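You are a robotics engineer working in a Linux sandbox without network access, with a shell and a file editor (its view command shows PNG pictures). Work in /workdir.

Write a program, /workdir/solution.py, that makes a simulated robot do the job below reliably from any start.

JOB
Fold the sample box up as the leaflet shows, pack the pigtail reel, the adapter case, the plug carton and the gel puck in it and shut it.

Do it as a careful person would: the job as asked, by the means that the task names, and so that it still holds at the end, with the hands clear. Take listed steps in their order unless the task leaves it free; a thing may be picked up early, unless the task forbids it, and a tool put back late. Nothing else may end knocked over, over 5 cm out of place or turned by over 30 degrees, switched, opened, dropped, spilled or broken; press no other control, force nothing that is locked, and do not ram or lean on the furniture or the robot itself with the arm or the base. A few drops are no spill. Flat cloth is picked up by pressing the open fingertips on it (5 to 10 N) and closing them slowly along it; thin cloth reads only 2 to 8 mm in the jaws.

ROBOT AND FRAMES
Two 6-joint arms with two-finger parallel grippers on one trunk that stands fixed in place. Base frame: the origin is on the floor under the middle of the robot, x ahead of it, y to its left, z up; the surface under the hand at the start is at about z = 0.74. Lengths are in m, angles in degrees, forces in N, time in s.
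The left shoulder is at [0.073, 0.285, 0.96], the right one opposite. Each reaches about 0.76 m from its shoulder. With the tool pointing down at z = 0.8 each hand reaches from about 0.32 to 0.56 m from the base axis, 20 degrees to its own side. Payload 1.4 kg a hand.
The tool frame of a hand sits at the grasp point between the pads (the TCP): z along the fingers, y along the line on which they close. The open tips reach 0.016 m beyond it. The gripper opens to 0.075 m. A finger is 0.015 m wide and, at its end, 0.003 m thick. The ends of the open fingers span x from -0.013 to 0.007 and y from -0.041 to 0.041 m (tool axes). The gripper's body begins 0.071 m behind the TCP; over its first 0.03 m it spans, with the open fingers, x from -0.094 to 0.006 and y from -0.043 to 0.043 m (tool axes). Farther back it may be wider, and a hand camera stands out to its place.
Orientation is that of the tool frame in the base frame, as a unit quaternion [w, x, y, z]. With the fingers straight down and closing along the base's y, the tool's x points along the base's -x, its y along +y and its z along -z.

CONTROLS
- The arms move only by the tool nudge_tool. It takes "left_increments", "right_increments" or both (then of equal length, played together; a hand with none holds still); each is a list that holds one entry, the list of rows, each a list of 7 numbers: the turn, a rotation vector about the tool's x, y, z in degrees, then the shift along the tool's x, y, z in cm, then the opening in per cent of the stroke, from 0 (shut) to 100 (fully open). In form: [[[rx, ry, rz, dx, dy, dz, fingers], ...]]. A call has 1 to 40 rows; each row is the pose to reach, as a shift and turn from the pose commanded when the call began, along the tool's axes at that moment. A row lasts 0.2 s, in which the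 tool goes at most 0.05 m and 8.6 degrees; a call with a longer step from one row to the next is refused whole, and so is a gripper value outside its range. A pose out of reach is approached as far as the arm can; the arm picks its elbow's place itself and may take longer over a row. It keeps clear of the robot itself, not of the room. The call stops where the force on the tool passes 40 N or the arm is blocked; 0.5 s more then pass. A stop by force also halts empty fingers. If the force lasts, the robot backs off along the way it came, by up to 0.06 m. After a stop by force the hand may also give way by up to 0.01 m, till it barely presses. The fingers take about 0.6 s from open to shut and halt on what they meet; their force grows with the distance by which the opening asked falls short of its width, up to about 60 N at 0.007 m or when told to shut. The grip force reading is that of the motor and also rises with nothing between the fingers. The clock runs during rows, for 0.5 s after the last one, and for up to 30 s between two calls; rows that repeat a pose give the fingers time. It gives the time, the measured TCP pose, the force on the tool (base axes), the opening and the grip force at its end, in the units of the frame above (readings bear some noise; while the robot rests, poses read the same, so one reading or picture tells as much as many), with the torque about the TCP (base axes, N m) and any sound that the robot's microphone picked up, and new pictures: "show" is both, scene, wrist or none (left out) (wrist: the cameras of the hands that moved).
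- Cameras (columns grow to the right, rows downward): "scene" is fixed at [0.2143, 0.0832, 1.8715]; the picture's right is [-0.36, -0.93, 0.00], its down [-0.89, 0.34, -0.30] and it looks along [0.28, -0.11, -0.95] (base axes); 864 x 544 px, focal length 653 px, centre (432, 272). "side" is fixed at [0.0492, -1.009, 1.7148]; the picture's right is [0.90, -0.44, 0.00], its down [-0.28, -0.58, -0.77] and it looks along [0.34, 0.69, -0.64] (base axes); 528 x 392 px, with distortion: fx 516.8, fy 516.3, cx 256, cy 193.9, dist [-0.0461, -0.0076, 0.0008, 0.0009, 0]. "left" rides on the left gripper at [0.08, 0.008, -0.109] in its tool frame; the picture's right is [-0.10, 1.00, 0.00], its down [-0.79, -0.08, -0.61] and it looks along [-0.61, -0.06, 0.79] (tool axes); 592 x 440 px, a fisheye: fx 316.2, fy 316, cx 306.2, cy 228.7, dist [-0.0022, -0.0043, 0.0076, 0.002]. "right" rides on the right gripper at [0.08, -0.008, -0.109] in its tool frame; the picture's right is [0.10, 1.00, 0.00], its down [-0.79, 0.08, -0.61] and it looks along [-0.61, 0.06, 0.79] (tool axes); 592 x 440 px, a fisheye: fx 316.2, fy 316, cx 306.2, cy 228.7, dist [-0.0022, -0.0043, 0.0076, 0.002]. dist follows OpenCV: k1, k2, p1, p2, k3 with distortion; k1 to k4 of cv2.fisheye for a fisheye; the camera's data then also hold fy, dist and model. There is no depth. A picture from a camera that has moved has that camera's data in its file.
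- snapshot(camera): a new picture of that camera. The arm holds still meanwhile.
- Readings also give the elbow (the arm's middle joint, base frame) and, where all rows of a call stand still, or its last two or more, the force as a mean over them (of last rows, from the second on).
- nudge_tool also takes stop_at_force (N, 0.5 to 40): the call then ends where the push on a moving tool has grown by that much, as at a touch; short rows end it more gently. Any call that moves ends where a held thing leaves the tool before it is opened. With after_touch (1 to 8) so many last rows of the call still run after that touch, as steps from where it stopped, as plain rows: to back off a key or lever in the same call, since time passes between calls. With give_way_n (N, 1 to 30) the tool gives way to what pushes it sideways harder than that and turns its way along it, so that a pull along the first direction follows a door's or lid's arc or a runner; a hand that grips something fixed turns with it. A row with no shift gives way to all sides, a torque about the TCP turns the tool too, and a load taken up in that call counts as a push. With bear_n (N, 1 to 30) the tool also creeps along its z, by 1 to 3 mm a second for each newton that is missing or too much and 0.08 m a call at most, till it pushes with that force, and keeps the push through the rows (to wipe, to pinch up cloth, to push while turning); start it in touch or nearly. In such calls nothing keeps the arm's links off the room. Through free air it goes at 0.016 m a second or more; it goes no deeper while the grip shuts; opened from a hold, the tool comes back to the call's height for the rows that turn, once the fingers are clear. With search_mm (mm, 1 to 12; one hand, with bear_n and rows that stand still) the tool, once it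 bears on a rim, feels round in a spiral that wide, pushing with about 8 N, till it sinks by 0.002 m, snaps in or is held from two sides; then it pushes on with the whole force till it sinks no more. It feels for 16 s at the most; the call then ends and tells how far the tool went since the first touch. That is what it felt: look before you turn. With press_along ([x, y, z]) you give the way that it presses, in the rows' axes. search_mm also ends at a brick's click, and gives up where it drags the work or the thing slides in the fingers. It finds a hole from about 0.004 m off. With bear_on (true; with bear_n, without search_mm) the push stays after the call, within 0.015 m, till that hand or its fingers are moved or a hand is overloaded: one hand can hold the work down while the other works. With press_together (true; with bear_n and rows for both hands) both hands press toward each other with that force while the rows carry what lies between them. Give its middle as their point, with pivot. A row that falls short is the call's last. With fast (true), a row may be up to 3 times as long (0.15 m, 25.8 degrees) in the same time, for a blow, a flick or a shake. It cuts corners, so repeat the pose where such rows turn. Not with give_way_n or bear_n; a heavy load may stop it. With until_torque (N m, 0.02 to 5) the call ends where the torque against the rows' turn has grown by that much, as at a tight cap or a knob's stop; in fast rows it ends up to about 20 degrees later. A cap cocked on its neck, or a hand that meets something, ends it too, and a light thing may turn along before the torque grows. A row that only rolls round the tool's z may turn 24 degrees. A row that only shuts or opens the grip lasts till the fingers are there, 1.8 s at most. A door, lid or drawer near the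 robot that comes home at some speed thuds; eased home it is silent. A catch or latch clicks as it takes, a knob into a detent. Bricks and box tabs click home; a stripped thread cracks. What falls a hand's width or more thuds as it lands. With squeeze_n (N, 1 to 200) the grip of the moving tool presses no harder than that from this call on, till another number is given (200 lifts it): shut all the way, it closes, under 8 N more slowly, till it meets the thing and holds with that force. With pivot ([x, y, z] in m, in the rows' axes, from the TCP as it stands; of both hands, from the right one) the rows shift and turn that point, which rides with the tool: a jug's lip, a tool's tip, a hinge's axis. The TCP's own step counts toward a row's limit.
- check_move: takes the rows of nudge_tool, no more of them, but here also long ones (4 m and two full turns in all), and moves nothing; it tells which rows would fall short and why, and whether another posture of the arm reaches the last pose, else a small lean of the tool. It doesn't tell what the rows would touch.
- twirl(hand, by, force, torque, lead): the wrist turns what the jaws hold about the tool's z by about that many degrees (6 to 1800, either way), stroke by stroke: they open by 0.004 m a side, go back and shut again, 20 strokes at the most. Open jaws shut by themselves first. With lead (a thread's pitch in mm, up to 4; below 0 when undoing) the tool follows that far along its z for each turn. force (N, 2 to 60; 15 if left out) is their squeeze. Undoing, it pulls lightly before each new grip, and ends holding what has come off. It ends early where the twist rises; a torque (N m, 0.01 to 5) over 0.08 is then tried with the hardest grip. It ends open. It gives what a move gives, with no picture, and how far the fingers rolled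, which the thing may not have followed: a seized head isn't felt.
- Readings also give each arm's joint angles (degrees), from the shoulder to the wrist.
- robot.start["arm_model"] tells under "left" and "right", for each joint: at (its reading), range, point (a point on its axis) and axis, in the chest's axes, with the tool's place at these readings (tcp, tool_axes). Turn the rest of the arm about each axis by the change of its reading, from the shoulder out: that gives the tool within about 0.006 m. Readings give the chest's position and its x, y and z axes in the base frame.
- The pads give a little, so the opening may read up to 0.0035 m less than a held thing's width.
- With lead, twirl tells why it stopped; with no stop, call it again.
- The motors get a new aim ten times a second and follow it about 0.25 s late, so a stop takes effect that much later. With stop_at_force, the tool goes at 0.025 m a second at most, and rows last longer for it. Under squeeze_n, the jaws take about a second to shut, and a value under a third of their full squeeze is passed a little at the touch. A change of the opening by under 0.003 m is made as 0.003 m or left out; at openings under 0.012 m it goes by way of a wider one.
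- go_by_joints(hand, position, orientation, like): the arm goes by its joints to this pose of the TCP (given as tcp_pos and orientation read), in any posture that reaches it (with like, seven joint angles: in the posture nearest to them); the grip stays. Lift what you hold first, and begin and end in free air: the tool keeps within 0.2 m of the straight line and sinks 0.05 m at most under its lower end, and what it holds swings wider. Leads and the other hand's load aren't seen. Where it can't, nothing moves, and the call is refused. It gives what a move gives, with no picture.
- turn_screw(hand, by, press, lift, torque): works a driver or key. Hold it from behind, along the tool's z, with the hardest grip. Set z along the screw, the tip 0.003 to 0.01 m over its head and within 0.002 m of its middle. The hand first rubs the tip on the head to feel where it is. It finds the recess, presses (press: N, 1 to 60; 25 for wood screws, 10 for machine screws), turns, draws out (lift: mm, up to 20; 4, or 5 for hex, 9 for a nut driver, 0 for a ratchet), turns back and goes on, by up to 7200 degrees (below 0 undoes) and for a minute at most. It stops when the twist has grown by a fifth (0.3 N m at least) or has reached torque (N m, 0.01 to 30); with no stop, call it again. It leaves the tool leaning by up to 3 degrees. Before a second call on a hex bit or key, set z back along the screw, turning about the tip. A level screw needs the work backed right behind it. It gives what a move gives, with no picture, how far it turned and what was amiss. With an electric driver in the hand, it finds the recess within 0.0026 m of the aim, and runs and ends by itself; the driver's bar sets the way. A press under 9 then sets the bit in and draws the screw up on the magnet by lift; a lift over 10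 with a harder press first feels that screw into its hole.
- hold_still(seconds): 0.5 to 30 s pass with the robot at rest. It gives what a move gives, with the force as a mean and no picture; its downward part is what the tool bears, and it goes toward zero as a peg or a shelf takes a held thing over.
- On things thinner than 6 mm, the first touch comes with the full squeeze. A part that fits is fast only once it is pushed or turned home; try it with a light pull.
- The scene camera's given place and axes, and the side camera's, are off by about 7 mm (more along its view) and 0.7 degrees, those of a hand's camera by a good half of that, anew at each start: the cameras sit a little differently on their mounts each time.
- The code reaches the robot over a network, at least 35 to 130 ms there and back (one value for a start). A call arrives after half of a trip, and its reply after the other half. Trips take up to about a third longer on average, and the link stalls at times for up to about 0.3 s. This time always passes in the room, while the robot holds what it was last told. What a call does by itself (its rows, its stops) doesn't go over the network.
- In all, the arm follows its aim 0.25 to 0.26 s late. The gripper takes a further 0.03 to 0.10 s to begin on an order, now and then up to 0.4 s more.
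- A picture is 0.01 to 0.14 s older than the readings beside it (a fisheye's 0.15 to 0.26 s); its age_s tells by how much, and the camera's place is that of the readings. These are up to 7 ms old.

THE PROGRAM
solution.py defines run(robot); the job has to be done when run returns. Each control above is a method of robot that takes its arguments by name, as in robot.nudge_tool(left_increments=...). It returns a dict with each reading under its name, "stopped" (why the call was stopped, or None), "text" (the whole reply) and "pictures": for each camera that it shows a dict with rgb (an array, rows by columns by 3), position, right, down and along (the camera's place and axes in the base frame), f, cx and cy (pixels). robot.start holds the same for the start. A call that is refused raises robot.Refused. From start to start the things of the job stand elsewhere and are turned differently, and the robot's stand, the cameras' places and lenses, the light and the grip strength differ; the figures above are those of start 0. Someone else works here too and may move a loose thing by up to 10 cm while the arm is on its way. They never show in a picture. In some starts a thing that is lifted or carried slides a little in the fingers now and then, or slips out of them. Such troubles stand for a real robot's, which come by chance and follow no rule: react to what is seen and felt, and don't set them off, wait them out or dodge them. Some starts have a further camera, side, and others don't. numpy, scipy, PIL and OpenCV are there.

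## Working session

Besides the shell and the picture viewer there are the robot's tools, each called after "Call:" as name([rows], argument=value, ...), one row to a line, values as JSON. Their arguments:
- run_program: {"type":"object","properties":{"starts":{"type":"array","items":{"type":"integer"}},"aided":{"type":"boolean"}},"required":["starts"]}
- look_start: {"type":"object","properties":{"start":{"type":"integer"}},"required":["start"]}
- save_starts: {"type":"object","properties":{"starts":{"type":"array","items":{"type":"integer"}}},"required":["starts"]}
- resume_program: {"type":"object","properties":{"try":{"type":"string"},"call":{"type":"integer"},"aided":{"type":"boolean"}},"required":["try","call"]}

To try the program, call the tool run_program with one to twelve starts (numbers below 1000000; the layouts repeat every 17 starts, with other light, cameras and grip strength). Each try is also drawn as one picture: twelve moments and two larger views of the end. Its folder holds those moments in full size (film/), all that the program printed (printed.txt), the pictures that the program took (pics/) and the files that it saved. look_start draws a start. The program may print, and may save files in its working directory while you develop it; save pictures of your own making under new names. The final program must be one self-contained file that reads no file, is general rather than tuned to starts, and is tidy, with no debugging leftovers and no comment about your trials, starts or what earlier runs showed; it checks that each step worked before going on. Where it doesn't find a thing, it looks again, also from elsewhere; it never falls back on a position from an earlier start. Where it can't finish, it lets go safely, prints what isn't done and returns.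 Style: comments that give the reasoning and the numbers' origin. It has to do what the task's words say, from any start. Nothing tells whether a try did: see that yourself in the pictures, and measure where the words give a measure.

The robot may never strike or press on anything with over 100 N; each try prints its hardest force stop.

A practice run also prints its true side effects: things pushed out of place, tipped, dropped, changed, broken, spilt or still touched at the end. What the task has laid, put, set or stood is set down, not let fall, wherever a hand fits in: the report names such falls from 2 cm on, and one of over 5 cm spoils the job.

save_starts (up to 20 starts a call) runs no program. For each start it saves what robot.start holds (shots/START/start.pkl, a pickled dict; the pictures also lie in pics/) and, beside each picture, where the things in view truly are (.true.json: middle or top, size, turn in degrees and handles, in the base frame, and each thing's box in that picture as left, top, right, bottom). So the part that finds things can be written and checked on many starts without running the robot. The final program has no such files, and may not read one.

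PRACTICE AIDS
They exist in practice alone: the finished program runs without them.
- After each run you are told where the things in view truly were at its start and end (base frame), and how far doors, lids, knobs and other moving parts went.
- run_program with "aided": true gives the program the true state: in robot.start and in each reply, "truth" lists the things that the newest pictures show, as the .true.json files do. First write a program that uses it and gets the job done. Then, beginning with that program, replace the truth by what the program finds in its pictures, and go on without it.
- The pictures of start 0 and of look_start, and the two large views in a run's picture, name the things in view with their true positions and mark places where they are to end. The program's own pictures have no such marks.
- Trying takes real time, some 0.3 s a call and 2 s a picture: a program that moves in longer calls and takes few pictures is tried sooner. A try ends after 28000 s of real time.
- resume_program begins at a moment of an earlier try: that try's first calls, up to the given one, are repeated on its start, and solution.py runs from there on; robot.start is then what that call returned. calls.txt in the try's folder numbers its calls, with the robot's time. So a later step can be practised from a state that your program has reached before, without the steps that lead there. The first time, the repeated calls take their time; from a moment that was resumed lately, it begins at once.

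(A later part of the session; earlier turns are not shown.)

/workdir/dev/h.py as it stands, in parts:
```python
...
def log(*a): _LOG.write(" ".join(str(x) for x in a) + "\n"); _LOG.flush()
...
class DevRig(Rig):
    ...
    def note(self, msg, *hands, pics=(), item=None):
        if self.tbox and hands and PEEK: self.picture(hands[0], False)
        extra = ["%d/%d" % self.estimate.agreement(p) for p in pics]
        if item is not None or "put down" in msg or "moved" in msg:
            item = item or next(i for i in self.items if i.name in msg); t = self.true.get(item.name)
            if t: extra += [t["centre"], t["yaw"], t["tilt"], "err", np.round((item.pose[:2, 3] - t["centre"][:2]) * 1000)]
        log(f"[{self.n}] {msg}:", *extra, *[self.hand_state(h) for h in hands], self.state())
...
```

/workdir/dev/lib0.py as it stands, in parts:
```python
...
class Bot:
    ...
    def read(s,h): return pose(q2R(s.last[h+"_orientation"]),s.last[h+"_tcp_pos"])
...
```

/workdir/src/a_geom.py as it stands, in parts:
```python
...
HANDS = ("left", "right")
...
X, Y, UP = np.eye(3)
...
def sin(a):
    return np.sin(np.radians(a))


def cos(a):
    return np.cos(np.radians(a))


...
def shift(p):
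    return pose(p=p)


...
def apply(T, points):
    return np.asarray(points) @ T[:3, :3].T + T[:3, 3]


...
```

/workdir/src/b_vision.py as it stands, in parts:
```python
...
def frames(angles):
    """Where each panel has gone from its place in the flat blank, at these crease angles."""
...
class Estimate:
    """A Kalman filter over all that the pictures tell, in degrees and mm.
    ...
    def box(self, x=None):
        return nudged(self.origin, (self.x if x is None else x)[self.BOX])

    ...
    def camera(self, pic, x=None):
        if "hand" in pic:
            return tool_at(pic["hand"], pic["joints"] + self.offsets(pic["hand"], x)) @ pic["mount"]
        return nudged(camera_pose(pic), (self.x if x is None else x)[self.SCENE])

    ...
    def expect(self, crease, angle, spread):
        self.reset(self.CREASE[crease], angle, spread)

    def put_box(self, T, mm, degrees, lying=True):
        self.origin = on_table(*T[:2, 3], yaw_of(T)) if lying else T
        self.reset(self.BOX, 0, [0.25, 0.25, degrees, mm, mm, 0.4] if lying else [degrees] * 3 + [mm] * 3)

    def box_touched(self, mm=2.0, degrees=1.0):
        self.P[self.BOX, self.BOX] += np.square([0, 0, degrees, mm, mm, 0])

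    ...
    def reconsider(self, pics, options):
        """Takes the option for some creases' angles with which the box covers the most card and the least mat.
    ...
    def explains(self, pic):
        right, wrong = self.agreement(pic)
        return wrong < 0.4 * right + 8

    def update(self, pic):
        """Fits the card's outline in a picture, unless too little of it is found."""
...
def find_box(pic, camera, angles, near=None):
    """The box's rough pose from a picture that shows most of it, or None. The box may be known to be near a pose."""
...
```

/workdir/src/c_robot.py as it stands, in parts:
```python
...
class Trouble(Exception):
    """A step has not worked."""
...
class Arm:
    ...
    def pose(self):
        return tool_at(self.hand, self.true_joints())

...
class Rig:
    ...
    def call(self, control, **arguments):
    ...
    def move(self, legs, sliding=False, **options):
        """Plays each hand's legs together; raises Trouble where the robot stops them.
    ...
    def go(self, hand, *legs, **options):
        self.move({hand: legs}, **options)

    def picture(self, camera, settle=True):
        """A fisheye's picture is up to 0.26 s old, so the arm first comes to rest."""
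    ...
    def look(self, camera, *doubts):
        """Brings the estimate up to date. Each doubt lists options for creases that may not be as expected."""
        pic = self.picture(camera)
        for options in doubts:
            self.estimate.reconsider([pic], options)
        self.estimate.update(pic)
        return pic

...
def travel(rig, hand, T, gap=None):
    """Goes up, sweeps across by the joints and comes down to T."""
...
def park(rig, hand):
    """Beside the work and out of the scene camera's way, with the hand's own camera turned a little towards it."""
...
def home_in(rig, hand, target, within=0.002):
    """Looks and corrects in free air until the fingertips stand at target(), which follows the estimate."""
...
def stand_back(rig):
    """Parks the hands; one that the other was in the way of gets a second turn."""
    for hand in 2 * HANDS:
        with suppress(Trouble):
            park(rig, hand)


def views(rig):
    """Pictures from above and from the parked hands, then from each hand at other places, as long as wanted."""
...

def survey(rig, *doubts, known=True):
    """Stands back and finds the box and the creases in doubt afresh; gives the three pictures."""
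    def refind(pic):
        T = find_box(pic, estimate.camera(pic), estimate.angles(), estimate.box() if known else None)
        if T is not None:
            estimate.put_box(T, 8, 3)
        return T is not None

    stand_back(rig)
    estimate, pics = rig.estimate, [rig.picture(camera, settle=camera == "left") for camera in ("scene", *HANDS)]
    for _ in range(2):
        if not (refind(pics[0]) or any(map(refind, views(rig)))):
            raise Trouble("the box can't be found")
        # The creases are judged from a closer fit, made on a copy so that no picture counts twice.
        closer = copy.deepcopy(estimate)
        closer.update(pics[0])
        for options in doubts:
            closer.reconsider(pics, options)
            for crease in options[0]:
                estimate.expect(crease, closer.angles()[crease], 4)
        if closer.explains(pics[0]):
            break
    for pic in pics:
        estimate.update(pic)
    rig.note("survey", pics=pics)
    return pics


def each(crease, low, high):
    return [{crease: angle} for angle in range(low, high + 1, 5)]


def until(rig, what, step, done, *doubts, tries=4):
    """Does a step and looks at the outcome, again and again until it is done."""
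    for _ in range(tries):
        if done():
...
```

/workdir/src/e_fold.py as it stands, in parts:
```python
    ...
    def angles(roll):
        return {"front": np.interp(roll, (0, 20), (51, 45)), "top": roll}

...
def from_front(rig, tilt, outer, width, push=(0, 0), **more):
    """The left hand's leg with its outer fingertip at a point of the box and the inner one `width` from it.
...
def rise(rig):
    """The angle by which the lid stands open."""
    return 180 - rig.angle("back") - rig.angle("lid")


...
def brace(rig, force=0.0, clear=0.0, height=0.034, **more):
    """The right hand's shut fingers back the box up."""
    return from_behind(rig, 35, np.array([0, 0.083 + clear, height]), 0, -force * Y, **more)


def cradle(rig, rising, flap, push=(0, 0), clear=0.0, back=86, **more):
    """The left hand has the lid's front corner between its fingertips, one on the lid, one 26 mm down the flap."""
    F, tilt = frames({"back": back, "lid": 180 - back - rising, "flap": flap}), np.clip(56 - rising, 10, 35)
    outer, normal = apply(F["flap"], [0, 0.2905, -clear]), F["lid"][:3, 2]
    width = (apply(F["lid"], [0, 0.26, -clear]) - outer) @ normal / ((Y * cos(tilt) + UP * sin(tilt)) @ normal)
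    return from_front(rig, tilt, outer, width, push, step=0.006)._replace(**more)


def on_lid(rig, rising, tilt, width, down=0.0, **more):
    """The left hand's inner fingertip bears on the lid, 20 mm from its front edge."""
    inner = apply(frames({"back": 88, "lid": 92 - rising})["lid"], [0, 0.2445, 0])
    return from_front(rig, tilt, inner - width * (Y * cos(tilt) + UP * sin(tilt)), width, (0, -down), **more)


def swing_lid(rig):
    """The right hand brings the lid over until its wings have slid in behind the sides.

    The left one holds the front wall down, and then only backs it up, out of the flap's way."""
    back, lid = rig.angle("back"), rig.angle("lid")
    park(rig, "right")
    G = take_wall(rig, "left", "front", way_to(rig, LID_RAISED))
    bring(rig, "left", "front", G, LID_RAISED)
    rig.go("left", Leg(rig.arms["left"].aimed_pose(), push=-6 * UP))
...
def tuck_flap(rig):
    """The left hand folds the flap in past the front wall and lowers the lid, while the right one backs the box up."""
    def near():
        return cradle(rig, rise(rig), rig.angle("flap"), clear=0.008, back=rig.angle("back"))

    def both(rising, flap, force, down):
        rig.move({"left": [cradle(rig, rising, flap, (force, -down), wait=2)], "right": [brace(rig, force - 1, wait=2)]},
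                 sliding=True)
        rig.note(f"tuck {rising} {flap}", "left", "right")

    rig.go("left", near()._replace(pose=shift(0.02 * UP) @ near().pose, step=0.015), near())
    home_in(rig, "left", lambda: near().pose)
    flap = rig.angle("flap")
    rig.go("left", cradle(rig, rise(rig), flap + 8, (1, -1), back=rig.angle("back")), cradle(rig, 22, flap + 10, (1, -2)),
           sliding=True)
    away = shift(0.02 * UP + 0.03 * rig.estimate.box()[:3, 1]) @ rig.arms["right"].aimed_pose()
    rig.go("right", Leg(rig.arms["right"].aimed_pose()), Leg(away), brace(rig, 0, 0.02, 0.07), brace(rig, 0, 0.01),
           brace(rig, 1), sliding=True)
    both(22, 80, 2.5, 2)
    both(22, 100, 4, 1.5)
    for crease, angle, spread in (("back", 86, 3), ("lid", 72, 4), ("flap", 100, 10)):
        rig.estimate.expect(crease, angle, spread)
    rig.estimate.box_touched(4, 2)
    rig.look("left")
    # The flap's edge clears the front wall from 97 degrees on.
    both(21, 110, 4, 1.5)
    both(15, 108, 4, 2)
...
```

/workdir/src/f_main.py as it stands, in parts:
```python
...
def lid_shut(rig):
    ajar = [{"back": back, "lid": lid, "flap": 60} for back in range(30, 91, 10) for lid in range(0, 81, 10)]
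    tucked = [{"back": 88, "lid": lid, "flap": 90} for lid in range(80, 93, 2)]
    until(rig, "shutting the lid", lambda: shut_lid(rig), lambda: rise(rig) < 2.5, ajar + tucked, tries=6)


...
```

```bash
cd /workdir && python3 - <<'EOF'
p='src/e_fold.py'; s=open(p).read()
a=s.index('def on_lid('); b=s.index('def swing_lid')
s=s[:a]+'''def on_lid(rig, rising, tilt, width, push=(0, 0), **more):
    """The left hand's inner fingertip bears on the lid, 20 mm from its front edge."""
    inner = apply(frames({"back": 86, "lid": 94 - rising})["lid"], [0, 0.2445, 0])
    return from_front(rig, tilt, inner - width * (Y * cos(tilt) + UP * sin(tilt)), width, push, **more)


'''+s[b:]
a=s.index('    def both(rising, flap'); b=s.index('    rig.go("left", near()._replace')
s=s[:a]+'''    def backed(leg, force):
        rig.move({"left": [leg._replace(wait=2)], "right": [brace(rig, force, wait=2)]}, sliding=True)
        rig.note("tuck", "left", "right")

'''+s[b:]
a=s.index('    both(22, 80, 2.5, 2)')
s=s[:a]+'''    backed(cradle(rig, 22, 80, (2.5, -2)), 1.5)
    backed(cradle(rig, 22, 100, (4, -1.5)), 3)
    for crease, angle, spread in (("back", 86, 3), ("lid", 72, 4), ("flap", 100, 10)):
        rig.estimate.expect(crease, angle, spread)
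    rig.estimate.box_touched(4, 2)
    rig.look("left")
    # The flap's edge clears the front wall from 97 degrees on, and is behind it from a rise of 13 degrees down.
    backed(cradle(rig, 21, 110, (4, -1.5)), 3)
    backed(cradle(rig, 15, 108, (4, -2)), 3)
    # The hand rolls, so that the outer fingertip stays 12 mm over the front wall and can't hook into it.
    backed(on_lid(rig, 10, 26, 0.022, (4, -3)), 3)
    backed(on_lid(rig, 6, 6, 0.025, (1, -4)), 1)
    backed(on_lid(rig, 2, -12, 0.028, (0, -4)), 0)
    rig.move({"left": [on_lid(rig, 2, -12, 0.028), on_lid(rig, 22, 0, 0.028)],
              "right": [brace(rig, 0, 0.01), brace(rig, 0, 0.04, 0.06)]}, sliding=True)
    for crease, angle in (("back", 86), ("lid", 88), ("flap", 88)):
        rig.estimate.expect(crease, angle, 3)
    rig.estimate.box_touched(4, 2)
    rig.look("left", each("lid", 44, 94))


def press_lid(rig):
    """Presses harder and harder until the lid lies level with the walls, where the flap stands on the base."""
    park(rig, "right")
    travel(rig, "left", on_lid(rig, rise(rig) + 12, 8, 0).pose, 0)
    home_in(rig, "left", lambda: on_lid(rig, rise(rig) + 12, 8, 0).pose, 0.004)
    for down in (4, 6, 9, 12):
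        leg = on_lid(rig, 0, 8, 0, (0, -down), wait=3)
        rig.go("left", leg)
        if rig.arms["left"].pose()[2, 3] < leg.pose[2, 3] - 0.001:
            break
    rig.call("hold_still", seconds=4)
    rig.note(f"shut {down}", "left")
    sunk = rig.arms["left"].pose()[2, 3] < leg.pose[2, 3] + 0.005
    rig.go("left", on_lid(rig, 0, 8, 0), on_lid(rig, 15, 8, 0))
    if not sunk:
        raise Trouble("the lid won't go down")
    for crease, angle in (("back", 86), ("lid", 94), ("flap", 85)):
        rig.estimate.expect(crease, angle, 1.5)


def shut_lid(rig):
    """Takes the lid on from wherever it stands; below 13 degrees only a tucked flap can be holding it."""
    if rise(rig) > 55:
        swing_lid(rig)
    elif rise(rig) > 13:
        travel(rig, "right", brace(rig, 0, 0.02, 0.07).pose, 0)
        travel(rig, "left", shift(0.03 * UP) @ cradle(rig, rise(rig), rig.angle("flap"), clear=0.008).pose)
    if rise(rig) > 13:
        tuck_flap(rig)
    if rise(rig) > 13:
        raise Trouble("the flap hasn't stayed in")
    press_lid(rig)
'''
open(p,'w').write(s)
p='src/f_main.py'; s=open(p).read()
s=s.replace('''{"back": 88, "lid": lid, "flap": 90} for lid in range(80, 93, 2)]''','''{"back": 86, "lid": lid, "flap": 88} for lid in range(82, 95, 2)]''').replace("rise(rig) < 2.5","rise(rig) < 5")
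open(p,'w').write(s)
EOF
./mk; echo "064_start1 pack_items" > resume.txt
```

```text
(no output)
```

Call:
resume_program(try="064_start1", call=686, aided=true)

```text
start 1: the program ran to its end; ended at 1085 s after 50 calls; force stops 0; side effects: pigtail reel was let fall 4 cm into its place; picture: runs/070_start1/film.png
truly, at the start (base frame, m): sample box middle [0.436, -0.007, 0.741], turned -73.0 degrees; pigtail reel middle [0.51, 0.22, 0.75], turned 156.0 degrees; sample box inside top [0.438, -0.007, 0.743], turned -73.0 degrees; adapter case middle [0.564, -0.189, 0.75], turned -126.0 degrees; plug carton middle [0.364, 0.269, 0.749], turned -146.0 degrees; gel puck middle [0.501, -0.315, 0.749], turned -162.0 degrees; sample box left front ear middle [0.306, 0.073, 0.741], turned to -0.0 degrees (shut 90.0, open 0.0); sample box left side middle [0.404, 0.102, 0.741], turned to 0.0 degrees (shut 90.0, open 0.0); sample box front wall middle [0.341, -0.036, 0.741], turned to -0.0 degrees (shut 90.0, open 0.0); sample box wall top middle [0.317, -0.043, 0.741], turned to -0.0 degrees (shut 90.0, open 0.0); sample box inner wall middle [0.292, -0.051, 0.741], turned to 0.0 degrees (shut 90.0, open 0.0); sample box left back ear middle [0.498, 0.13, 0.741], turned to 0.0 degrees (shut 90.0, open 0.0); sample box back wall middle [0.531, 0.021, 0.741], turned to -0.0 degrees (shut 90.0, open 0.0); sample box right front ear middle [0.372, -0.146, 0.741], turned to -0.0 degrees (shut 90.0, open 0.0); sample box left lid wing middle [0.594, 0.149, 0.741], turned to 0.0 degrees (shut 90.0, open 0.0); sample box right side middle [0.469, -0.117, 0.741], turned to 0.0 degrees (shut 90.0, open 0.0)
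truly, at the end (base frame, m): sample box middle [0.324, 0.339, 0.765], turned -158.0 degrees; pigtail reel middle [0.291, 0.269, 0.761], turned -171.0 degrees; sample box inside top [0.325, 0.337, 0.766], turned -158.0 degrees; adapter case middle [0.398, 0.062, 0.753], turned -129.0 degrees; plug carton middle [0.33, 0.442, 0.749], turned -156.0 degrees; gel puck middle [0.453, 0.035, 0.749], turned -122.0 degrees; sample box inner wall middle [0.292, 0.416, 0.861], turned to -0.4 degrees (shut 90.0, open 0.0); sample box wall top middle [0.292, 0.417, 0.836], turned to 17.1 degrees (shut 90.0, open 0.0); sample box front wall middle [0.294, 0.412, 0.811], turned to 56.7 degrees (shut 90.0, open 0.0); sample box right front ear middle [0.234, 0.369, 0.818], turned to 85.7 degrees (shut 90.0, open 0.0); sample box left front ear middle [0.366, 0.425, 0.818], turned to 82.8 degrees (shut 90.0, open 0.0); sample box right side middle [0.235, 0.295, 0.785], turned to 70.0 degrees (shut 90.0, open 0.0); sample box left side middle [0.418, 0.37, 0.786], turned to 71.7 degrees (shut 90.0, open 0.0); sample box right back ear middle [0.286, 0.233, 0.769], turned to 79.9 degrees (shut 90.0, open 0.0); sample box left back ear middle [0.425, 0.29, 0.769], turned to 79.8 degrees (shut 90.0, open 0.0); sample box back wall middle [0.36, 0.25, 0.742], turned to 19.6 degrees (shut 90.0, open 0.0)
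truly, parts that move: sample box left front ear turns from 90 (shut) to 0 (open) degrees: -0 at the start, -0 to 149.5 on the way, 82.8 at the end; sample box left side turns from 90 (shut) to 0 (open) degrees: 0 at the start, 0 to 85.5 on the way, 71.7 at the end; sample box front wall turns from 90 (shut) to 0 (open) degrees: -0 at the start, -0.1 to 106 on the way, 56.7 at the end; sample box wall top turns from 90 (shut) to 0 (open) degrees: -0 at the start, -2.6 to 45.3 on the way, 17.1 at the end; sample box inner wall turns from 90 (shut) to 0 (open) degrees: 0 at the start, -6 to 2.8 on the way, -0.4 at the end; sample box left back ear turns from 90 (shut) to 0 (open) degrees: 0 at the start, 0 to 93.4 on the way, 79.8 at the end; sample box back wall turns from 90 (shut) to 0 (open) degrees: -0 at the start, -1 to 63.2 on the way, 19.6 at the end; sample box right front ear turns from 90 (shut) to 0 (open) degrees: -0 at the start, -12.4 to 149.4 on the way, 85.7 at the end
While shutting the lid: the box isn't as it was last seen.
While shutting the lid: the box isn't as it was last seen.
While shutting the lid: the box isn't as it was last seen.
```

```bash
cd /workdir && ./lgf 700 900 1 200
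```

```text
[706] survey: 64/316 11/239 1/205 box 0.324 0.338 25 y-158 t19 e[ 30 -38 -25]-6 front=57/88 top=17/79 inner=-0/99 E--=86/88
[709] look left 5/217 l tip[  6 -76  62] miss[ 6  0 -4][-1 -1  0] g33.0/0 F[1 1 1] box 0.324 0.338 25 y-158 t19 e[ 30 -38 -25]-6 
>>>>> While shutting the lid: the box isn't as it was last seen.
[723] survey: 33/376 83/115 67/122 box 0.324 0.339 24 y-158 t18 e[  51 -151  -24]-2 back=20/90 lid=-2/77 S-=72/89 E--=83/88
[726] look left 37/110 l tip[  1 -32  99] miss[ 4 -4 -5][-1 -1  0] g27.5/0 F[ 0 -1 -1] box 0.324 0.339 24 y-158 t18 e[  49 -151  -24]-2 
>>>>> While shutting the lid: the box isn't as it was last seen.
[735] survey: 63/334 33/212 10/286 box 0.324 0.339 24 y-158 t18 e[  82 -163  -24]-42 back=20/86 lid=-2/94 flap=0/88
=== mark lid_shut call 736 t=1085
```

```bash
cd /workdir && python3 - <<'EOF'
p='src/c_robot.py'; s=open(p).read()
a=s.index('def survey('); b=s.index('def each(')
s=s[:a]+'''def survey(rig, *doubts, known=True):
    """Stands back and finds the box and the creases in doubt afresh; gives the three pictures.

    Where that doesn't explain the picture from above, the box is sought anywhere and every crease is doubted."""
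    def refind(pic):
        T = find_box(pic, estimate.camera(pic), estimate.angles(), estimate.box() if known else None)
        if T is not None:
            estimate.put_box(T, 8, 3)
        return T is not None

    stand_back(rig)
    estimate, pics = rig.estimate, [rig.picture(camera, settle=camera == "left") for camera in ("scene", *HANDS)]
    for attempt in range(4):
        if not (refind(pics[0]) or any(map(refind, views(rig)))):
            raise Trouble("the box can't be found")
        # The creases are judged from a closer fit, made on a copy so that no picture counts twice.
        closer = copy.deepcopy(estimate)
        closer.update(pics[0])
        for options in doubts:
            closer.reconsider(pics, options)
            for crease in options[0]:
                estimate.expect(crease, closer.angles()[crease], 4)
        if closer.explains(pics[0]):
            break
        if attempt == 1:
            known, doubts = False, (*doubts, *[each(crease, 0, 100) for crease in Estimate.CREASE])
    else:
        raise Trouble("the box doesn't look as it should")
    for pic in pics:
        estimate.update(pic)
    rig.note("survey", pics=pics)
    return pics


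'''+s[b:]
open(p,'w').write(s)
EOF
./mk; echo "064_start0 pack_items" > resume.txt
```

```text
(no output)
```

Call:
resume_program(try="064_start0", call=765, aided=true)

```text
start 0: the program ran to its end; ended at 1162 s after 75 calls; force stops 0; side effects: none; picture: runs/071_start0/film.png
truly, at the start (base frame, m): sample box middle [0.453, -0.206, 0.741], turned 54.0 degrees; pigtail reel middle [0.546, 0.096, 0.75], turned 29.0 degrees; sample box inside top [0.451, -0.205, 0.743], turned 54.0 degrees; adapter case middle [0.531, -0.444, 0.75], turned -168.0 degrees; plug carton middle [0.378, 0.171, 0.749], turned 158.0 degrees; gel puck middle [0.674, -0.26, 0.749], turned -117.0 degrees; sample box lid flap middle [0.225, -0.039, 0.741], turned to 0.0 degrees (shut 90.0, open 0.0); sample box right lid wing middle [0.356, -0.006, 0.741], turned to 0.0 degrees (shut 90.0, open 0.0); sample box lid middle [0.297, -0.092, 0.741], turned to -0.0 degrees (shut 90.0, open 0.0); sample box left back ear middle [0.306, -0.239, 0.741], turned to 0.0 degrees (shut 90.0, open 0.0); sample box left side middle [0.385, -0.298, 0.741], turned to 0.0 degrees (shut 90.0, open 0.0); sample box left lid wing middle [0.233, -0.174, 0.741], turned to 0.0 degrees (shut 90.0, open 0.0); sample box back wall middle [0.373, -0.147, 0.741], turned to -0.0 degrees (shut 90.0, open 0.0); sample box right back ear middle [0.441, -0.056, 0.741], turned to 0.0 degrees (shut 90.0, open 0.0); sample box left front ear middle [0.467, -0.358, 0.741], turned to -0.0 degrees (shut 90.0, open 0.0); sample box front wall middle [0.533, -0.265, 0.741], turned to -0.0 degrees (shut 90.0, open 0.0)
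truly, at the end (base frame, m): sample box middle [0.43, 0.045, 0.741], turned -178.0 degrees; sample box inside top [0.43, 0.043, 0.743], turned -178.0 degrees; adapter case middle [0.463, 0.067, 0.753], turned -176.0 degrees; plug carton middle [0.402, 0.007, 0.752], turned 4.0 degrees; gel puck middle [0.47, 0.011, 0.752], turned -58.0 degrees; sample box right front ear middle [0.364, 0.116, 0.764], turned to 89.6 degrees (shut 90.0, open 0.0); sample box wall top middle [0.427, 0.119, 0.787], turned to 81.2 degrees (shut 90.0, open 0.0); sample box front wall middle [0.427, 0.122, 0.764], turned to 89.4 degrees (shut 90.0, open 0.0); sample box inner wall middle [0.427, 0.115, 0.765], turned to 97.7 degrees (shut 90.0, open 0.0); sample box lid flap middle [0.427, 0.111, 0.762], turned to 86.0 degrees (shut 90.0, open 0.0); sample box left front ear middle [0.49, 0.121, 0.764], turned to 89.6 degrees (shut 90.0, open 0.0); sample box right side middle [0.338, 0.041, 0.764], turned to 89.6 degrees (shut 90.0, open 0.0); sample box right lid wing middle [0.343, 0.037, 0.766], turned to 87.6 degrees (shut 90.0, open 0.0); sample box right back ear middle [0.367, -0.031, 0.764], turned to 90.4 degrees (shut 90.0, open 0.0); sample box lid middle [0.43, 0.039, 0.783], turned to 94.0 degrees (shut 90.0, open 0.0); sample box back wall middle [0.433, -0.032, 0.764], turned to 88.7 degrees (shut 90.0, open 0.0)
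truly, parts that move: sample box lid flap turns from 90 (shut) to 0 (open) degrees: 0 at the start, 0 to 130 on the way, 86 at the end; sample box right lid wing turns from 90 (shut) to 0 (open) degrees: 0 at the start, -0.3 to 149.7 on the way, 87.6 at the end; sample box lid turns from 90 (shut) to 0 (open) degrees: -0 at the start, -0.3 to 94 on the way, 94 at the end; sample box left back ear turns from 90 (shut) to 0 (open) degrees: 0 at the start, -24.2 to 139.8 on the way, 89.5 at the end; sample box left side turns from 90 (shut) to 0 (open) degrees: 0 at the start, 0 to 144.5 on the way, 89.6 at the end; sample box left lid wing turns from 90 (shut) to 0 (open) degrees: 0 at the start, -0.3 to 150 on the way, 87.6 at the end; sample box back wall turns from 90 (shut) to 0 (open) degrees: -0 at the start, -4.4 to 90.6 on the way, 88.7 at the end; sample box right back ear turns from 90 (shut) to 0 (open) degrees: 0 at the start, -31.8 to 139.6 on the way, 90.4 at the end
```

```bash
cd /workdir && ./lgf 779 990 1 200
```

```text
[781] look left 124/4 l tip[  1 -72  19] miss[ 3 -2 -1][-1  0  0] g8.6/60 F[2 0 8] box 0.423 0.045 4 y-176 t3 e[ 2  0 -4]-1 
[785] lid up: r tip[-2 58 92] miss[-6 -3 12][-2  2  1] g39.8/0 F[1 6 5] box 0.424 0.047 3 y-176 t2 e[ 1 -2 -3]-1 top=82/79 back=91/33 lid=25/1 E++=90/82 E-+=90/82
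[788] lid 40: r tip[ 2 51 80] miss[-4 -6 10][-2  1  1] g49.9/0 F[2 4 6] e[-2 -6  0]-0 lid=36/1
[790] lid 50: r tip[ 2 47 77] miss[-3 -7 13][-3  0  1] g54.6/0 F[2 3 8] e[-2 -6  0]-0 lid=43/1
[792] lid 58: r tip[ 2 43 75] miss[-2 -9 16][-3 -1  1] g57.2/0 F[3 3 8] e[-2 -6  0]-0 lid=48/1
[794] lid 65: r tip[ 3 41 73] miss[ -1 -10  19][-3 -1  1] g59.8/0 F[ 2  3 11] e[-2 -6  0]-0 lid=52/1
[796] lack left [ 0.7 -1.9 -0.4  0.9  1.9  1. ] [ 0.5 -2.  -0.6  0.9  1.8  1.2]
[798] look left 170/0 l tip[   3 -113  117] miss[-2  0  5][1 0 0] g30.4/0 F[-1  0 -1] e[ 1 -7  0]-1 back=91/90 lid=51/51
[801] look left 267/1 l tip[ -1 -46 141] miss[0 1 1][0 0 0] g30.4/0 F[0 0 1] e[ 1 -6  0]-1 
[804] look left 285/1 l tip[  1 -47 140] miss[ 0 -1  0][0 0 0] g30.4/0 F[ 2  0 -1] e[ 1 -6  0]-1 
[808] tuck: l tip[ -1 -55  83] miss[-1  0 -5][-1  0  0] g33.3/0 F[-1 -2  1] r tip[-2 82 31] miss[-2 -1 -3][0 0 0] g0.0/15 F[1 1 0] e[-1 -3  0]-2 back=88/90 lid=72/52 flap=76/58
[810] tuck: l tip[ -1 -45  82] miss[ 0  2 -2][0 0 0] g31.5/3 F[ 2 -3  2] r tip[-2 81 31] miss[-2 -2 -3][0 0 0] g0.0/16 F[1 3 1] e[-1 -3  0]-2 flap=99/58
[812] look left 196/0 l tip[  0 -49  81] miss[-1  2 -2][0 0 0] g31.2/1 F[ 2 -4  3] e[ 0 -6  0]-1 back=87/87 lid=72/73 flap=99/99
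[814] tuck: l tip[ -1 -44  80] miss[-1 -1 -1][0 0 0] g31.2/1 F[ 0 -4  3] r tip[-1 82 31] miss[-1 -1 -3][0 1 1] g0.0/15 F[3 2 0] e[-1 -4  0]-0 back=85/87 lid=75/73 flap=101/99
[816] tuck: l tip[ -1 -44  64] miss[-1  0 -3][0 0 0] g35.4/1 F[ 1 -3  1] r tip[-1 82 31] miss[-1 -1 -3][0 0 1] g0.0/16 F[2 3 1] e[ 0 -4  0]-0 back=86/87 lid=81/73
[817] !! stopped in row 4 (left hand): the held thing left the tool; the commanded pose is now the measured one ['stopped in row 4 (left hand): the held thing left the tool; the commanded pose is now 
[817] !! again False: e[ 0 -3  0]-0 flap=130/99
[819] tuck: l tip[ -1 -42  66] miss[-1  9  2][ 3  0 -1] g21.3/8 F[ 1 -4  3] r tip[-1 81 32] miss[-1 -2 -2][0 0 1] g0.0/16 F[2 2 0] e[ 0 -3  0]-0 
[821] tuck: l tip[ -2 -51  54] miss[-1  3 -5][0 0 0] g25.2/0 F[ 1 -1  2] r tip[ 0 82 33] miss[ 0 -1 -1][0 0 1] g0.0/16 F[2 1 0] e[-1 -3  0]1 lid=89/73 flap=90/99
[823] tuck: l tip[ -1 -53  50] miss[-1  4 -5][1 0 0] g28.3/0 F[3 0 2] r tip[-1 83 32] miss[-1  0 -2][0 0 1] g0.0/16 F[1 0 0] e[-1 -3  0]1 lid=93/73 flap=87/99
[826] look left 173/25 l tip[  5 -48 101] miss[-1  2  7][0 1 0] g28.3/0 F[-3  1  0] e[ 4 -5  0]-0 back=88/89 lid=93/88 flap=87/88
[830] look left 179/2 l tip[  0 -39  80] miss[0 0 1][0 0 0] g0.0/43 F[0 0 1] e[ 4 -5  0]-0 
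[833] shut 4: l tip[  5 -43  43] miss[ 5  0 -5][ 0 -1 -1] g0.0/42 F[-1  0  5] e[ 4 -5  0]-0 
[839] survey: 324/1 291/0 178/0 e[ 3 -6  0]-1 back=89/90 lid=94/99 flap=86/84
=== mark lid_shut call 840 t=1162
```

```bash
cd /workdir && sed -i 's/on_lid(rig, 10, 26, 0.022, (4, -3))/on_lid(rig, 10, 24, 0.026, (3, -3))/; s/on_lid(rig, 6, 6, 0.025, (1, -4))/on_lid(rig, 6, 6, 0.027, (1, -4))/' src/e_fold.py && ./mk && cat > summ <<'EOF'
#!/bin/bash
# summ N : troubles and last mark of the last N runs
for d in $(ls -d /workdir/runs/*|tail -$1); do echo "## $(basename $d) $(grep '=== mark' $d/log.txt | tail -1 | cut -c10-)"
awk '{ if (match($0,/^\[[0-9]+\]/)) n=substr($0,1,RLENGTH); if ($0 ~ /^=== mark/) m=$3; if ($0 ~ /^>>>>>|Error|Trouble:|has moved/) print m, n, substr($0,1,120); else if ($0 ~ /!!|\] near / && $0 !~ /held thing left|heard: click|again False/) print m, substr($0,1,150); if ($0 ~ /\] lack/) k++ } END {print "lack lines", k}' $d/log.txt | head -${2:-14}; done
EOF
```

```text
(no output)
```

Call:
run_program(starts=[4,5,6,7], aided=true)

```text
start 4: the program ran to its end; ended at 311 s after 228 calls; force stops 0; side effects: none; picture: runs/072_start4/film.png
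truly, at the start (base frame, m): sample box middle [0.464, -0.121, 0.741], turned 71.0 degrees; pigtail reel middle [0.425, 0.242, 0.75], turned -17.0 degrees; sample box inside top [0.462, -0.12, 0.743], turned 71.0 degrees; adapter case middle [0.39, -0.46, 0.75], turned 81.0 degrees; plug carton middle [0.351, 0.105, 0.749], turned -21.0 degrees; gel puck middle [0.233, -0.296, 0.749], turned -26.0 degrees; sample box right lid wing middle [0.311, 0.041, 0.741], turned to 0.0 degrees (shut 90.0, open 0.0); sample box lid middle [0.281, -0.059, 0.741], turned to 0.0 degrees (shut 90.0, open 0.0); sample box lid flap middle [0.196, -0.03, 0.741], turned to 0.0 degrees (shut 90.0, open 0.0); sample box back wall middle [0.37, -0.089, 0.741], turned to -0.0 degrees (shut 90.0, open 0.0); sample box right back ear middle [0.407, 0.019, 0.741], turned to 0.0 degrees (shut 90.0, open 0.0); sample box left lid wing middle [0.244, -0.156, 0.741], turned to 0.0 degrees (shut 90.0, open 0.0); sample box left back ear middle [0.334, -0.197, 0.741], turned to 0.0 degrees (shut 90.0, open 0.0); sample box left side middle [0.427, -0.229, 0.741], turned to 0.0 degrees (shut 90.0, open 0.0); sample box right side middle [0.5, -0.012, 0.741], turned to 0.0 degrees (shut 90.0, open 0.0); sample box left front ear middle [0.523, -0.261, 0.741], turned to -0.0 degrees (shut 90.0, open 0.0)
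truly, at the end (base frame, m): sample box middle [0.365, -0.049, 0.742], turned -83.0 degrees; pigtail reel middle [0.35, 0.418, 0.75], turned 3.0 degrees; sample box inside top [0.367, -0.049, 0.743], turned -83.0 degrees; adapter case middle [0.39, -0.46, 0.75], turned 81.0 degrees; plug carton middle [0.451, 0.419, 0.749], turned 0.0 degrees; gel puck middle [0.307, -0.435, 0.749], turned 48.0 degrees; sample box right front ear middle [0.277, -0.174, 0.742], turned to 0.0 degrees (shut 90.0, open 0.0); sample box right side middle [0.378, -0.163, 0.742], turned to -0.0 degrees (shut 90.0, open 0.0); sample box right back ear middle [0.476, -0.151, 0.742], turned to -0.0 degrees (shut 90.0, open 0.0); sample box front wall middle [0.266, -0.061, 0.742], turned to 0.0 degrees (shut 90.0, open 0.0); sample box wall top middle [0.24, -0.064, 0.742], turned to 0.1 degrees (shut 90.0, open 0.0); sample box left side middle [0.352, 0.064, 0.742], turned to -0.0 degrees (shut 90.0, open 0.0); sample box inner wall middle [0.215, -0.066, 0.742], turned to 0.0 degrees (shut 90.0, open 0.0); sample box left front ear middle [0.251, 0.052, 0.742], turned to 0.0 degrees (shut 90.0, open 0.0); sample box left back ear middle [0.45, 0.075, 0.742], turned to -0.0 degrees (shut 90.0, open 0.0); sample box right lid wing middle [0.572, -0.13, 0.742], turned to 0.1 degrees (shut 90.0, open 0.0)
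truly, parts that move: sample box right lid wing turns from 90 (shut) to 0 (open) degrees: 0 at the start, 0 to 0.1 on the way, 0.1 at the end; sample box lid turns from 90 (shut) to 0 (open) degrees: 0 at the start, 0 to 0.1 on the way, 0 at the end; sample box lid flap turns from 90 (shut) to 0 (open) degrees: 0 at the start, 0 to 0.2 on the way, -0 at the end; sample box back wall turns from 90 (shut) to 0 (open) degrees: -0 at the start, -0.1 to -0 on the way, -0 at the end; sample box right back ear turns from 90 (shut) to 0 (open) degrees: 0 at the start, 0 to 0.1 on the way, -0 at the end; sample box left lid wing turns from 90 (shut) to 0 (open) degrees: 0 at the start, 0 to 0.1 on the way, 0 at the end; sample box left back ear turns from 90 (shut) to 0 (open) degrees: 0 at the start, -0.2 to 0 on the way, -0 at the end; sample box left side turns from 90 (shut) to 0 (open) degrees: 0 at the start, -0.1 to 0.1 on the way, -0 at the end

start 5: the program ran to its end; ended at 1315 s after 992 calls; force stops 3, the hardest at 40 N; side effects: none; picture: runs/072_start5/film.png
truly, at the start (base frame, m): sample box middle [0.412, 0.194, 0.741], turned -144.0 degrees; pigtail reel middle [0.535, 0.427, 0.75], turned 171.0 degrees; sample box inside top [0.413, 0.193, 0.743], turned -144.0 degrees; adapter case middle [0.53, -0.156, 0.75], turned 7.0 degrees; plug carton middle [0.399, 0.443, 0.749], turned 179.0 degrees; gel puck middle [0.505, -0.258, 0.749], turned -139.0 degrees; sample box front wall middle [0.353, 0.275, 0.741], turned to -0.0 degrees (shut 90.0, open 0.0); sample box wall top middle [0.338, 0.295, 0.741], turned to -0.0 degrees (shut 90.0, open 0.0); sample box inner wall middle [0.323, 0.316, 0.741], turned to 0.0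 degrees (shut 90.0, open 0.0); sample box right front ear middle [0.259, 0.209, 0.741], turned to -0.0 degrees (shut 90.0, open 0.0); sample box right side middle [0.319, 0.127, 0.741], turned to 0.0 degrees (shut 90.0, open 0.0); sample box left front ear middle [0.444, 0.344, 0.741], turned to -0.0 degrees (shut 90.0, open 0.0); sample box left side middle [0.504, 0.262, 0.741], turned to 0.0 degrees (shut 90.0, open 0.0); sample box back wall middle [0.47, 0.114, 0.741], turned to -0.0 degrees (shut 90.0, open 0.0); sample box right back ear middle [0.378, 0.047, 0.741], turned to 0.0 degrees (shut 90.0, open 0.0); sample box left back ear middle [0.562, 0.182, 0.741], turned to 0.0 degrees (shut 90.0, open 0.0)
truly, at the end (base frame, m): sample box middle [0.44, 0.033, 0.741], turned -177.0 degrees; pigtail reel middle [0.399, 0.04, 0.753], turned -168.0 degrees; sample box inside top [0.44, 0.031, 0.743], turned -177.0 degrees; adapter case middle [0.461, 0.046, 0.753], turned 0.0 degrees; plug carton middle [0.406, -0.004, 0.752], turned 3.0 degrees; gel puck middle [0.477, 0.002, 0.752], turned 76.0 degrees; sample box wall top middle [0.434, 0.136, 0.78], turned to 54.3 degrees (shut 90.0, open 0.0); sample box inner wall middle [0.435, 0.113, 0.788], turned to 63.1 degrees (shut 90.0, open 0.0); sample box lid flap middle [0.447, -0.102, 0.921], turned to 57.5 degrees (shut 90.0, open 0.0); sample box right lid wing middle [0.358, -0.086, 0.845], turned to 85.2 degrees (shut 90.0, open 0.0); sample box right front ear middle [0.371, 0.105, 0.765], turned to 85.0 degrees (shut 90.0, open 0.0); sample box front wall middle [0.435, 0.123, 0.759], turned to 52.2 degrees (shut 90.0, open 0.0); sample box lid middle [0.447, -0.097, 0.838], turned to 38.1 degrees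 (shut 90.0, open 0.0); sample box left front ear middle [0.5, 0.112, 0.765], turned to 85.0 degrees (shut 90.0, open 0.0); sample box right side middle [0.347, 0.027, 0.764], turned to 86.9 degrees (shut 90.0, open 0.0); sample box right back ear middle [0.377, -0.048, 0.765], turned to 81.6 degrees (shut 90.0, open 0.0)
truly, parts that move: sample box front wall turns from 90 (shut) to 0 (open) degrees: -0 at the start, -0.2 to 92 on the way, 52.2 at the end; sample box wall top turns from 90 (shut) to 0 (open) degrees: -0 at the start, -0 to 98.2 on the way, 54.3 at the end; sample box inner wall turns from 90 (shut) to 0 (open) degrees: 0 at the start, -0.3 to 110.3 on the way, 63.1 at the end; sample box right front ear turns from 90 (shut) to 0 (open) degrees: -0 at the start, -24.3 to 140.2 on the way, 85 at the end; sample box right side turns from 90 (shut) to 0 (open) degrees: 0 at the start, 0 to 144.9 on the way, 86.9 at the end; sample box left front ear turns from 90 (shut) to 0 (open) degrees: -0 at the start, -23 to 140.9 on the way, 85 at the end; sample box left side turns from 90 (shut) to 0 (open) degrees: 0 at the start, 0 to 144.4 on the way, 87 at the end; sample box back wall turns from 90 (shut) to 0 (open) degrees: -0 at the start, -4 to 85.2 on the way, 57.6 at the end
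While folding the ears in: stopped in row 1 (left hand): the force on the tool passed its limit at 40 N (the readings are from after the stop); the commanded pose is now the measured one.
While folding the ears in: stopped in row 1 (left hand): the force on the tool passed its limit at 40 N (the readings are from after the stop); the commanded pose is now the measured one.
While folding the ears in: stopped in row 1 (left hand): the force on the tool passed its limit at 40 N (the readings are from after the stop); the commanded pose is now the measured one.
While folding the wings and the flap in: the box isn't as it was last seen.
While shutting the lid: the box isn't as it was last seen.

start 6: the program ran to its end; ended at 1094 s after 826 calls; force stops 1, the hardest at 40 N; side effects: none; picture: runs/072_start6/film.png
truly, at the start (base frame, m): sample box middle [0.4, 0.058, 0.741], turned -121.0 degrees; pigtail reel middle [0.659, 0.159, 0.75], turned -14.0 degrees; sample box inside top [0.401, 0.057, 0.743], turned -121.0 degrees; adapter case middle [0.545, -0.333, 0.75], turned -127.0 degrees; plug carton middle [0.336, 0.41, 0.749], turned 129.0 degrees; gel puck middle [0.447, -0.267, 0.749], turned 93.0 degrees; sample box left front ear middle [0.372, 0.208, 0.741], turned to -0.0 degrees (shut 90.0, open 0.0); sample box front wall middle [0.315, 0.109, 0.741], turned to -0.0 degrees (shut 90.0, open 0.0); sample box wall top middle [0.293, 0.122, 0.741], turned to -0.0 degrees (shut 90.0, open 0.0); sample box inner wall middle [0.271, 0.136, 0.741], turned to -0.0 degrees (shut 90.0, open 0.0); sample box left side middle [0.459, 0.155, 0.741], turned to 0.0 degrees (shut 90.0, open 0.0); sample box right side middle [0.34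, -0.04, 0.741], turned to 0.0 degrees (shut 90.0, open 0.0); sample box right front ear middle [0.253, 0.013, 0.741], turned to -0.0 degrees (shut 90.0, open 0.0); sample box left back ear middle [0.543, 0.104, 0.741], turned to 0.0 degrees (shut 90.0, open 0.0); sample box back wall middle [0.485, 0.006, 0.741], turned to -0.0 degrees (shut 90.0, open 0.0); sample box right back ear middle [0.425, -0.091, 0.741], turned to 0.0 degrees (shut 90.0, open 0.0)
truly, at the end (base frame, m): sample box middle [0.392, 0.053, 0.741], turned -177.0 degrees; pigtail reel middle [0.42, 0.427, 0.75], turned 15.0 degrees; sample box inside top [0.392, 0.051, 0.743], turned -177.0 degrees; adapter case middle [0.361, -0.427, 0.75], turned -180.0 degrees; plug carton middle [0.336, 0.41, 0.749], turned 129.0 degrees; gel puck middle [0.463, -0.428, 0.749], turned 129.0 degrees; sample box lid flap middle [0.405, -0.23, 0.742], turned to 0.5 degrees (shut 90.0, open 0.0); sample box wall top middle [0.387, 0.157, 0.78], turned to 36.9 degrees (shut 90.0, open 0.0); sample box inner wall middle [0.388, 0.137, 0.792], turned to 69.2 degrees (shut 90.0, open 0.0); sample box front wall middle [0.388, 0.143, 0.759], turned to 51.9 degrees (shut 90.0, open 0.0); sample box right front ear middle [0.323, 0.126, 0.767], turned to 83.0 degrees (shut 90.0, open 0.0); sample box right lid wing middle [0.297, -0.148, 0.742], turned to 0.1 degrees (shut 90.0, open 0.0); sample box lid middle [0.401, -0.14, 0.742], turned to -0.1 degrees (shut 90.0, open 0.0); sample box left front ear middle [0.454, 0.132, 0.767], turned to 83.1 degrees (shut 90.0, open 0.0); sample box left lid wing middle [0.505, -0.138, 0.742], turned to 1.2 degrees (shut 90.0, open 0.0); sample box right side middle [0.298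, 0.049, 0.764], turned to 84.5 degrees (shut 90.0, open 0.0)
truly, parts that move: sample box left front ear turns from 90 (shut) to 0 (open) degrees: -0 at the start, -20.8 to 138.3 on the way, 83.1 at the end; sample box front wall turns from 90 (shut) to 0 (open) degrees: -0 at the start, -0.1 to 92.3 on the way, 51.9 at the end; sample box wall top turns from 90 (shut) to 0 (open) degrees: -0 at the start, -1.3 to 91.1 on the way, 36.9 at the end; sample box inner wall turns from 90 (shut) to 0 (open) degrees: -0 at the start, -0.2 to 119.1 on the way, 69.2 at the end; sample box left side turns from 90 (shut) to 0 (open) degrees: 0 at the start, 0 to 143.6 on the way, 84.7 at the end; sample box right side turns from 90 (shut) to 0 (open) degrees: 0 at the start, 0 to 142.6 on the way, 84.5 at the end; sample box right front ear turns from 90 (shut) to 0 (open) degrees: -0 at the start, -18 to 139.7 on the way, 83 at the end; sample box left back ear turns from 90 (shut) to 0 (open) degrees: 0 at the start, -23.3 to 132.5 on the way, 76.1 at the end
While folding the ears in: stopped in row 1 (right hand): the force on the tool passed its limit at 40 N (the readings are from after the stop); the commanded pose is now the measured one.
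While rolling the front wall over: the tabs haven't clicked into their slots.
While rolling the front wall over: the tabs haven't clicked into their slots.
While rolling the front wall over: the tabs haven't clicked into their slots.
While rolling the front wall over: the tabs haven't clicked into their slots.

start 7: the program ran to its end; ended at 930 s after 749 calls; force stops 1, the hardest at 40 N; side effects: none; picture: runs/072_start7/film.png
truly, at the start (base frame, m): sample box middle [0.366, -0.05, 0.741], turned -63.0 degrees; pigtail reel middle [0.508, 0.291, 0.75], turned -121.0 degrees; sample box inside top [0.368, -0.049, 0.743], turned -63.0 degrees; adapter case middle [0.547, -0.228, 0.75], turned 85.0 degrees; plug carton middle [0.42, 0.207, 0.749], turned 70.0 degrees; gel puck middle [0.293, -0.284, 0.749], turned 16.0 degrees; sample box left side middle [0.314, 0.052, 0.741], turned to 0.0 degrees (shut 90.0, open 0.0); sample box left back ear middle [0.402, 0.096, 0.741], turned to 0.0 degrees (shut 90.0, open 0.0); sample box left front ear middle [0.224, 0.005, 0.741], turned to 0.0 degrees (shut 90.0, open 0.0); sample box back wall middle [0.455, -0.005, 0.741], turned to 0.0 degrees (shut 90.0, open 0.0); sample box left lid wing middle [0.494, 0.132, 0.741], turned to 0.0 degrees (shut 90.0, open 0.0); sample box front wall middle [0.278, -0.095, 0.741], turned to 0.0 degrees (shut 90.0, open 0.0); sample box wall top middle [0.255, -0.107, 0.741], turned to 0.0 degrees (shut 90.0, open 0.0); sample box right front ear middle [0.327, -0.198, 0.741], turned to 0.0 degrees (shut 90.0, open 0.0); sample box inner wall middle [0.232, -0.118, 0.741], turned to 0.0 degrees (shut 90.0, open 0.0); sample box right side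 middle [0.418, -0.152, 0.741], turned to -0.0 degrees (shut 90.0, open 0.0)
truly, at the end (base frame, m): sample box middle [0.387, 0.009, 0.742], turned 179.0 degrees; pigtail reel middle [0.353, 0.428, 0.75], turned -32.0 degrees; sample box inside top [0.387, 0.007, 0.743], turned 179.0 degrees; adapter case middle [0.438, -0.429, 0.75], turned -1.0 degrees; plug carton middle [0.457, 0.431, 0.749], turned 0.0 degrees; gel puck middle [0.353, -0.431, 0.749], turned -91.0 degrees; sample box lid flap middle [0.382, -0.274, 0.742], turned to 0.2 degrees (shut 90.0, open 0.0); sample box right lid wing middle [0.28, -0.186, 0.742], turned to 0.6 degrees (shut 90.0, open 0.0); sample box inner wall middle [0.39, 0.151, 0.77], turned to -1.5 degrees (shut 90.0, open 0.0); sample box lid middle [0.384, -0.185, 0.741], turned to 0.0 degrees (shut 90.0, open 0.0); sample box wall top middle [0.389, 0.132, 0.753], turned to 32.3 degrees (shut 90.0, open 0.0); sample box right front ear middle [0.32, 0.088, 0.769], turned to 80.0 degrees (shut 90.0, open 0.0); sample box front wall middle [0.389, 0.107, 0.746], turned to 11.7 degrees (shut 90.0, open 0.0); sample box left lid wing middle [0.488, -0.189, 0.742], turned to 0.2 degrees (shut 90.0, open 0.0); sample box right back ear middle [0.314, -0.069, 0.768], turned to 76.0 degrees (shut 90.0, open 0.0); sample box left front ear middle [0.455, 0.085, 0.767], turned to 80.7 degrees (shut 90.0, open 0.0)
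truly, parts that move: sample box left side turns from 90 (shut) to 0 (open) degrees: 0 at the start, 0 to 142.3 on the way, 82.8 at the end; sample box left back ear turns from 90 (shut) to 0 (open) degrees: 0 at the start, -19.2 to 133.2 on the way, 75.9 at the end; sample box left front ear turns from 90 (shut) to 0 (open) degrees: 0 at the start, -17.2 to 140.2 on the way, 80.7 at the end; sample box back wall turns from 90 (shut) to 0 (open) degrees: 0 at the start, -3.2 to 2.7 on the way, -0 at the end; sample box left lid wing turns from 90 (shut) to 0 (open) degrees: 0 at the start, 0 to 0.2 on the way, 0.2 at the end; sample box front wall turns from 90 (shut) to 0 (open) degrees: 0 at the start, -0.3 to 80.1 on the way, 11.7 at the end; sample box wall top turns from 90 (shut) to 0 (open) degrees: 0 at the start, 0 to 86.9 on the way, 32.3 at the end; sample box right front ear turns from 90 (shut) to 0 (open) degrees: 0 at the start, -15.6 to 139 on the way, 80 at the end
While folding the ears in: stopped in row 1 (left hand): the force on the tool passed its limit at 40 N (the readings are from after the stop); the commanded pose is now the measured one.
While rolling the front wall over: the box isn't as it was last seen.
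While rolling the front wall over: the box isn't as it was last seen.
While rolling the front wall over: the inner wall has slipped from the fingers.
While rolling the front wall over: the inner wall has slipped from the fingers.
```

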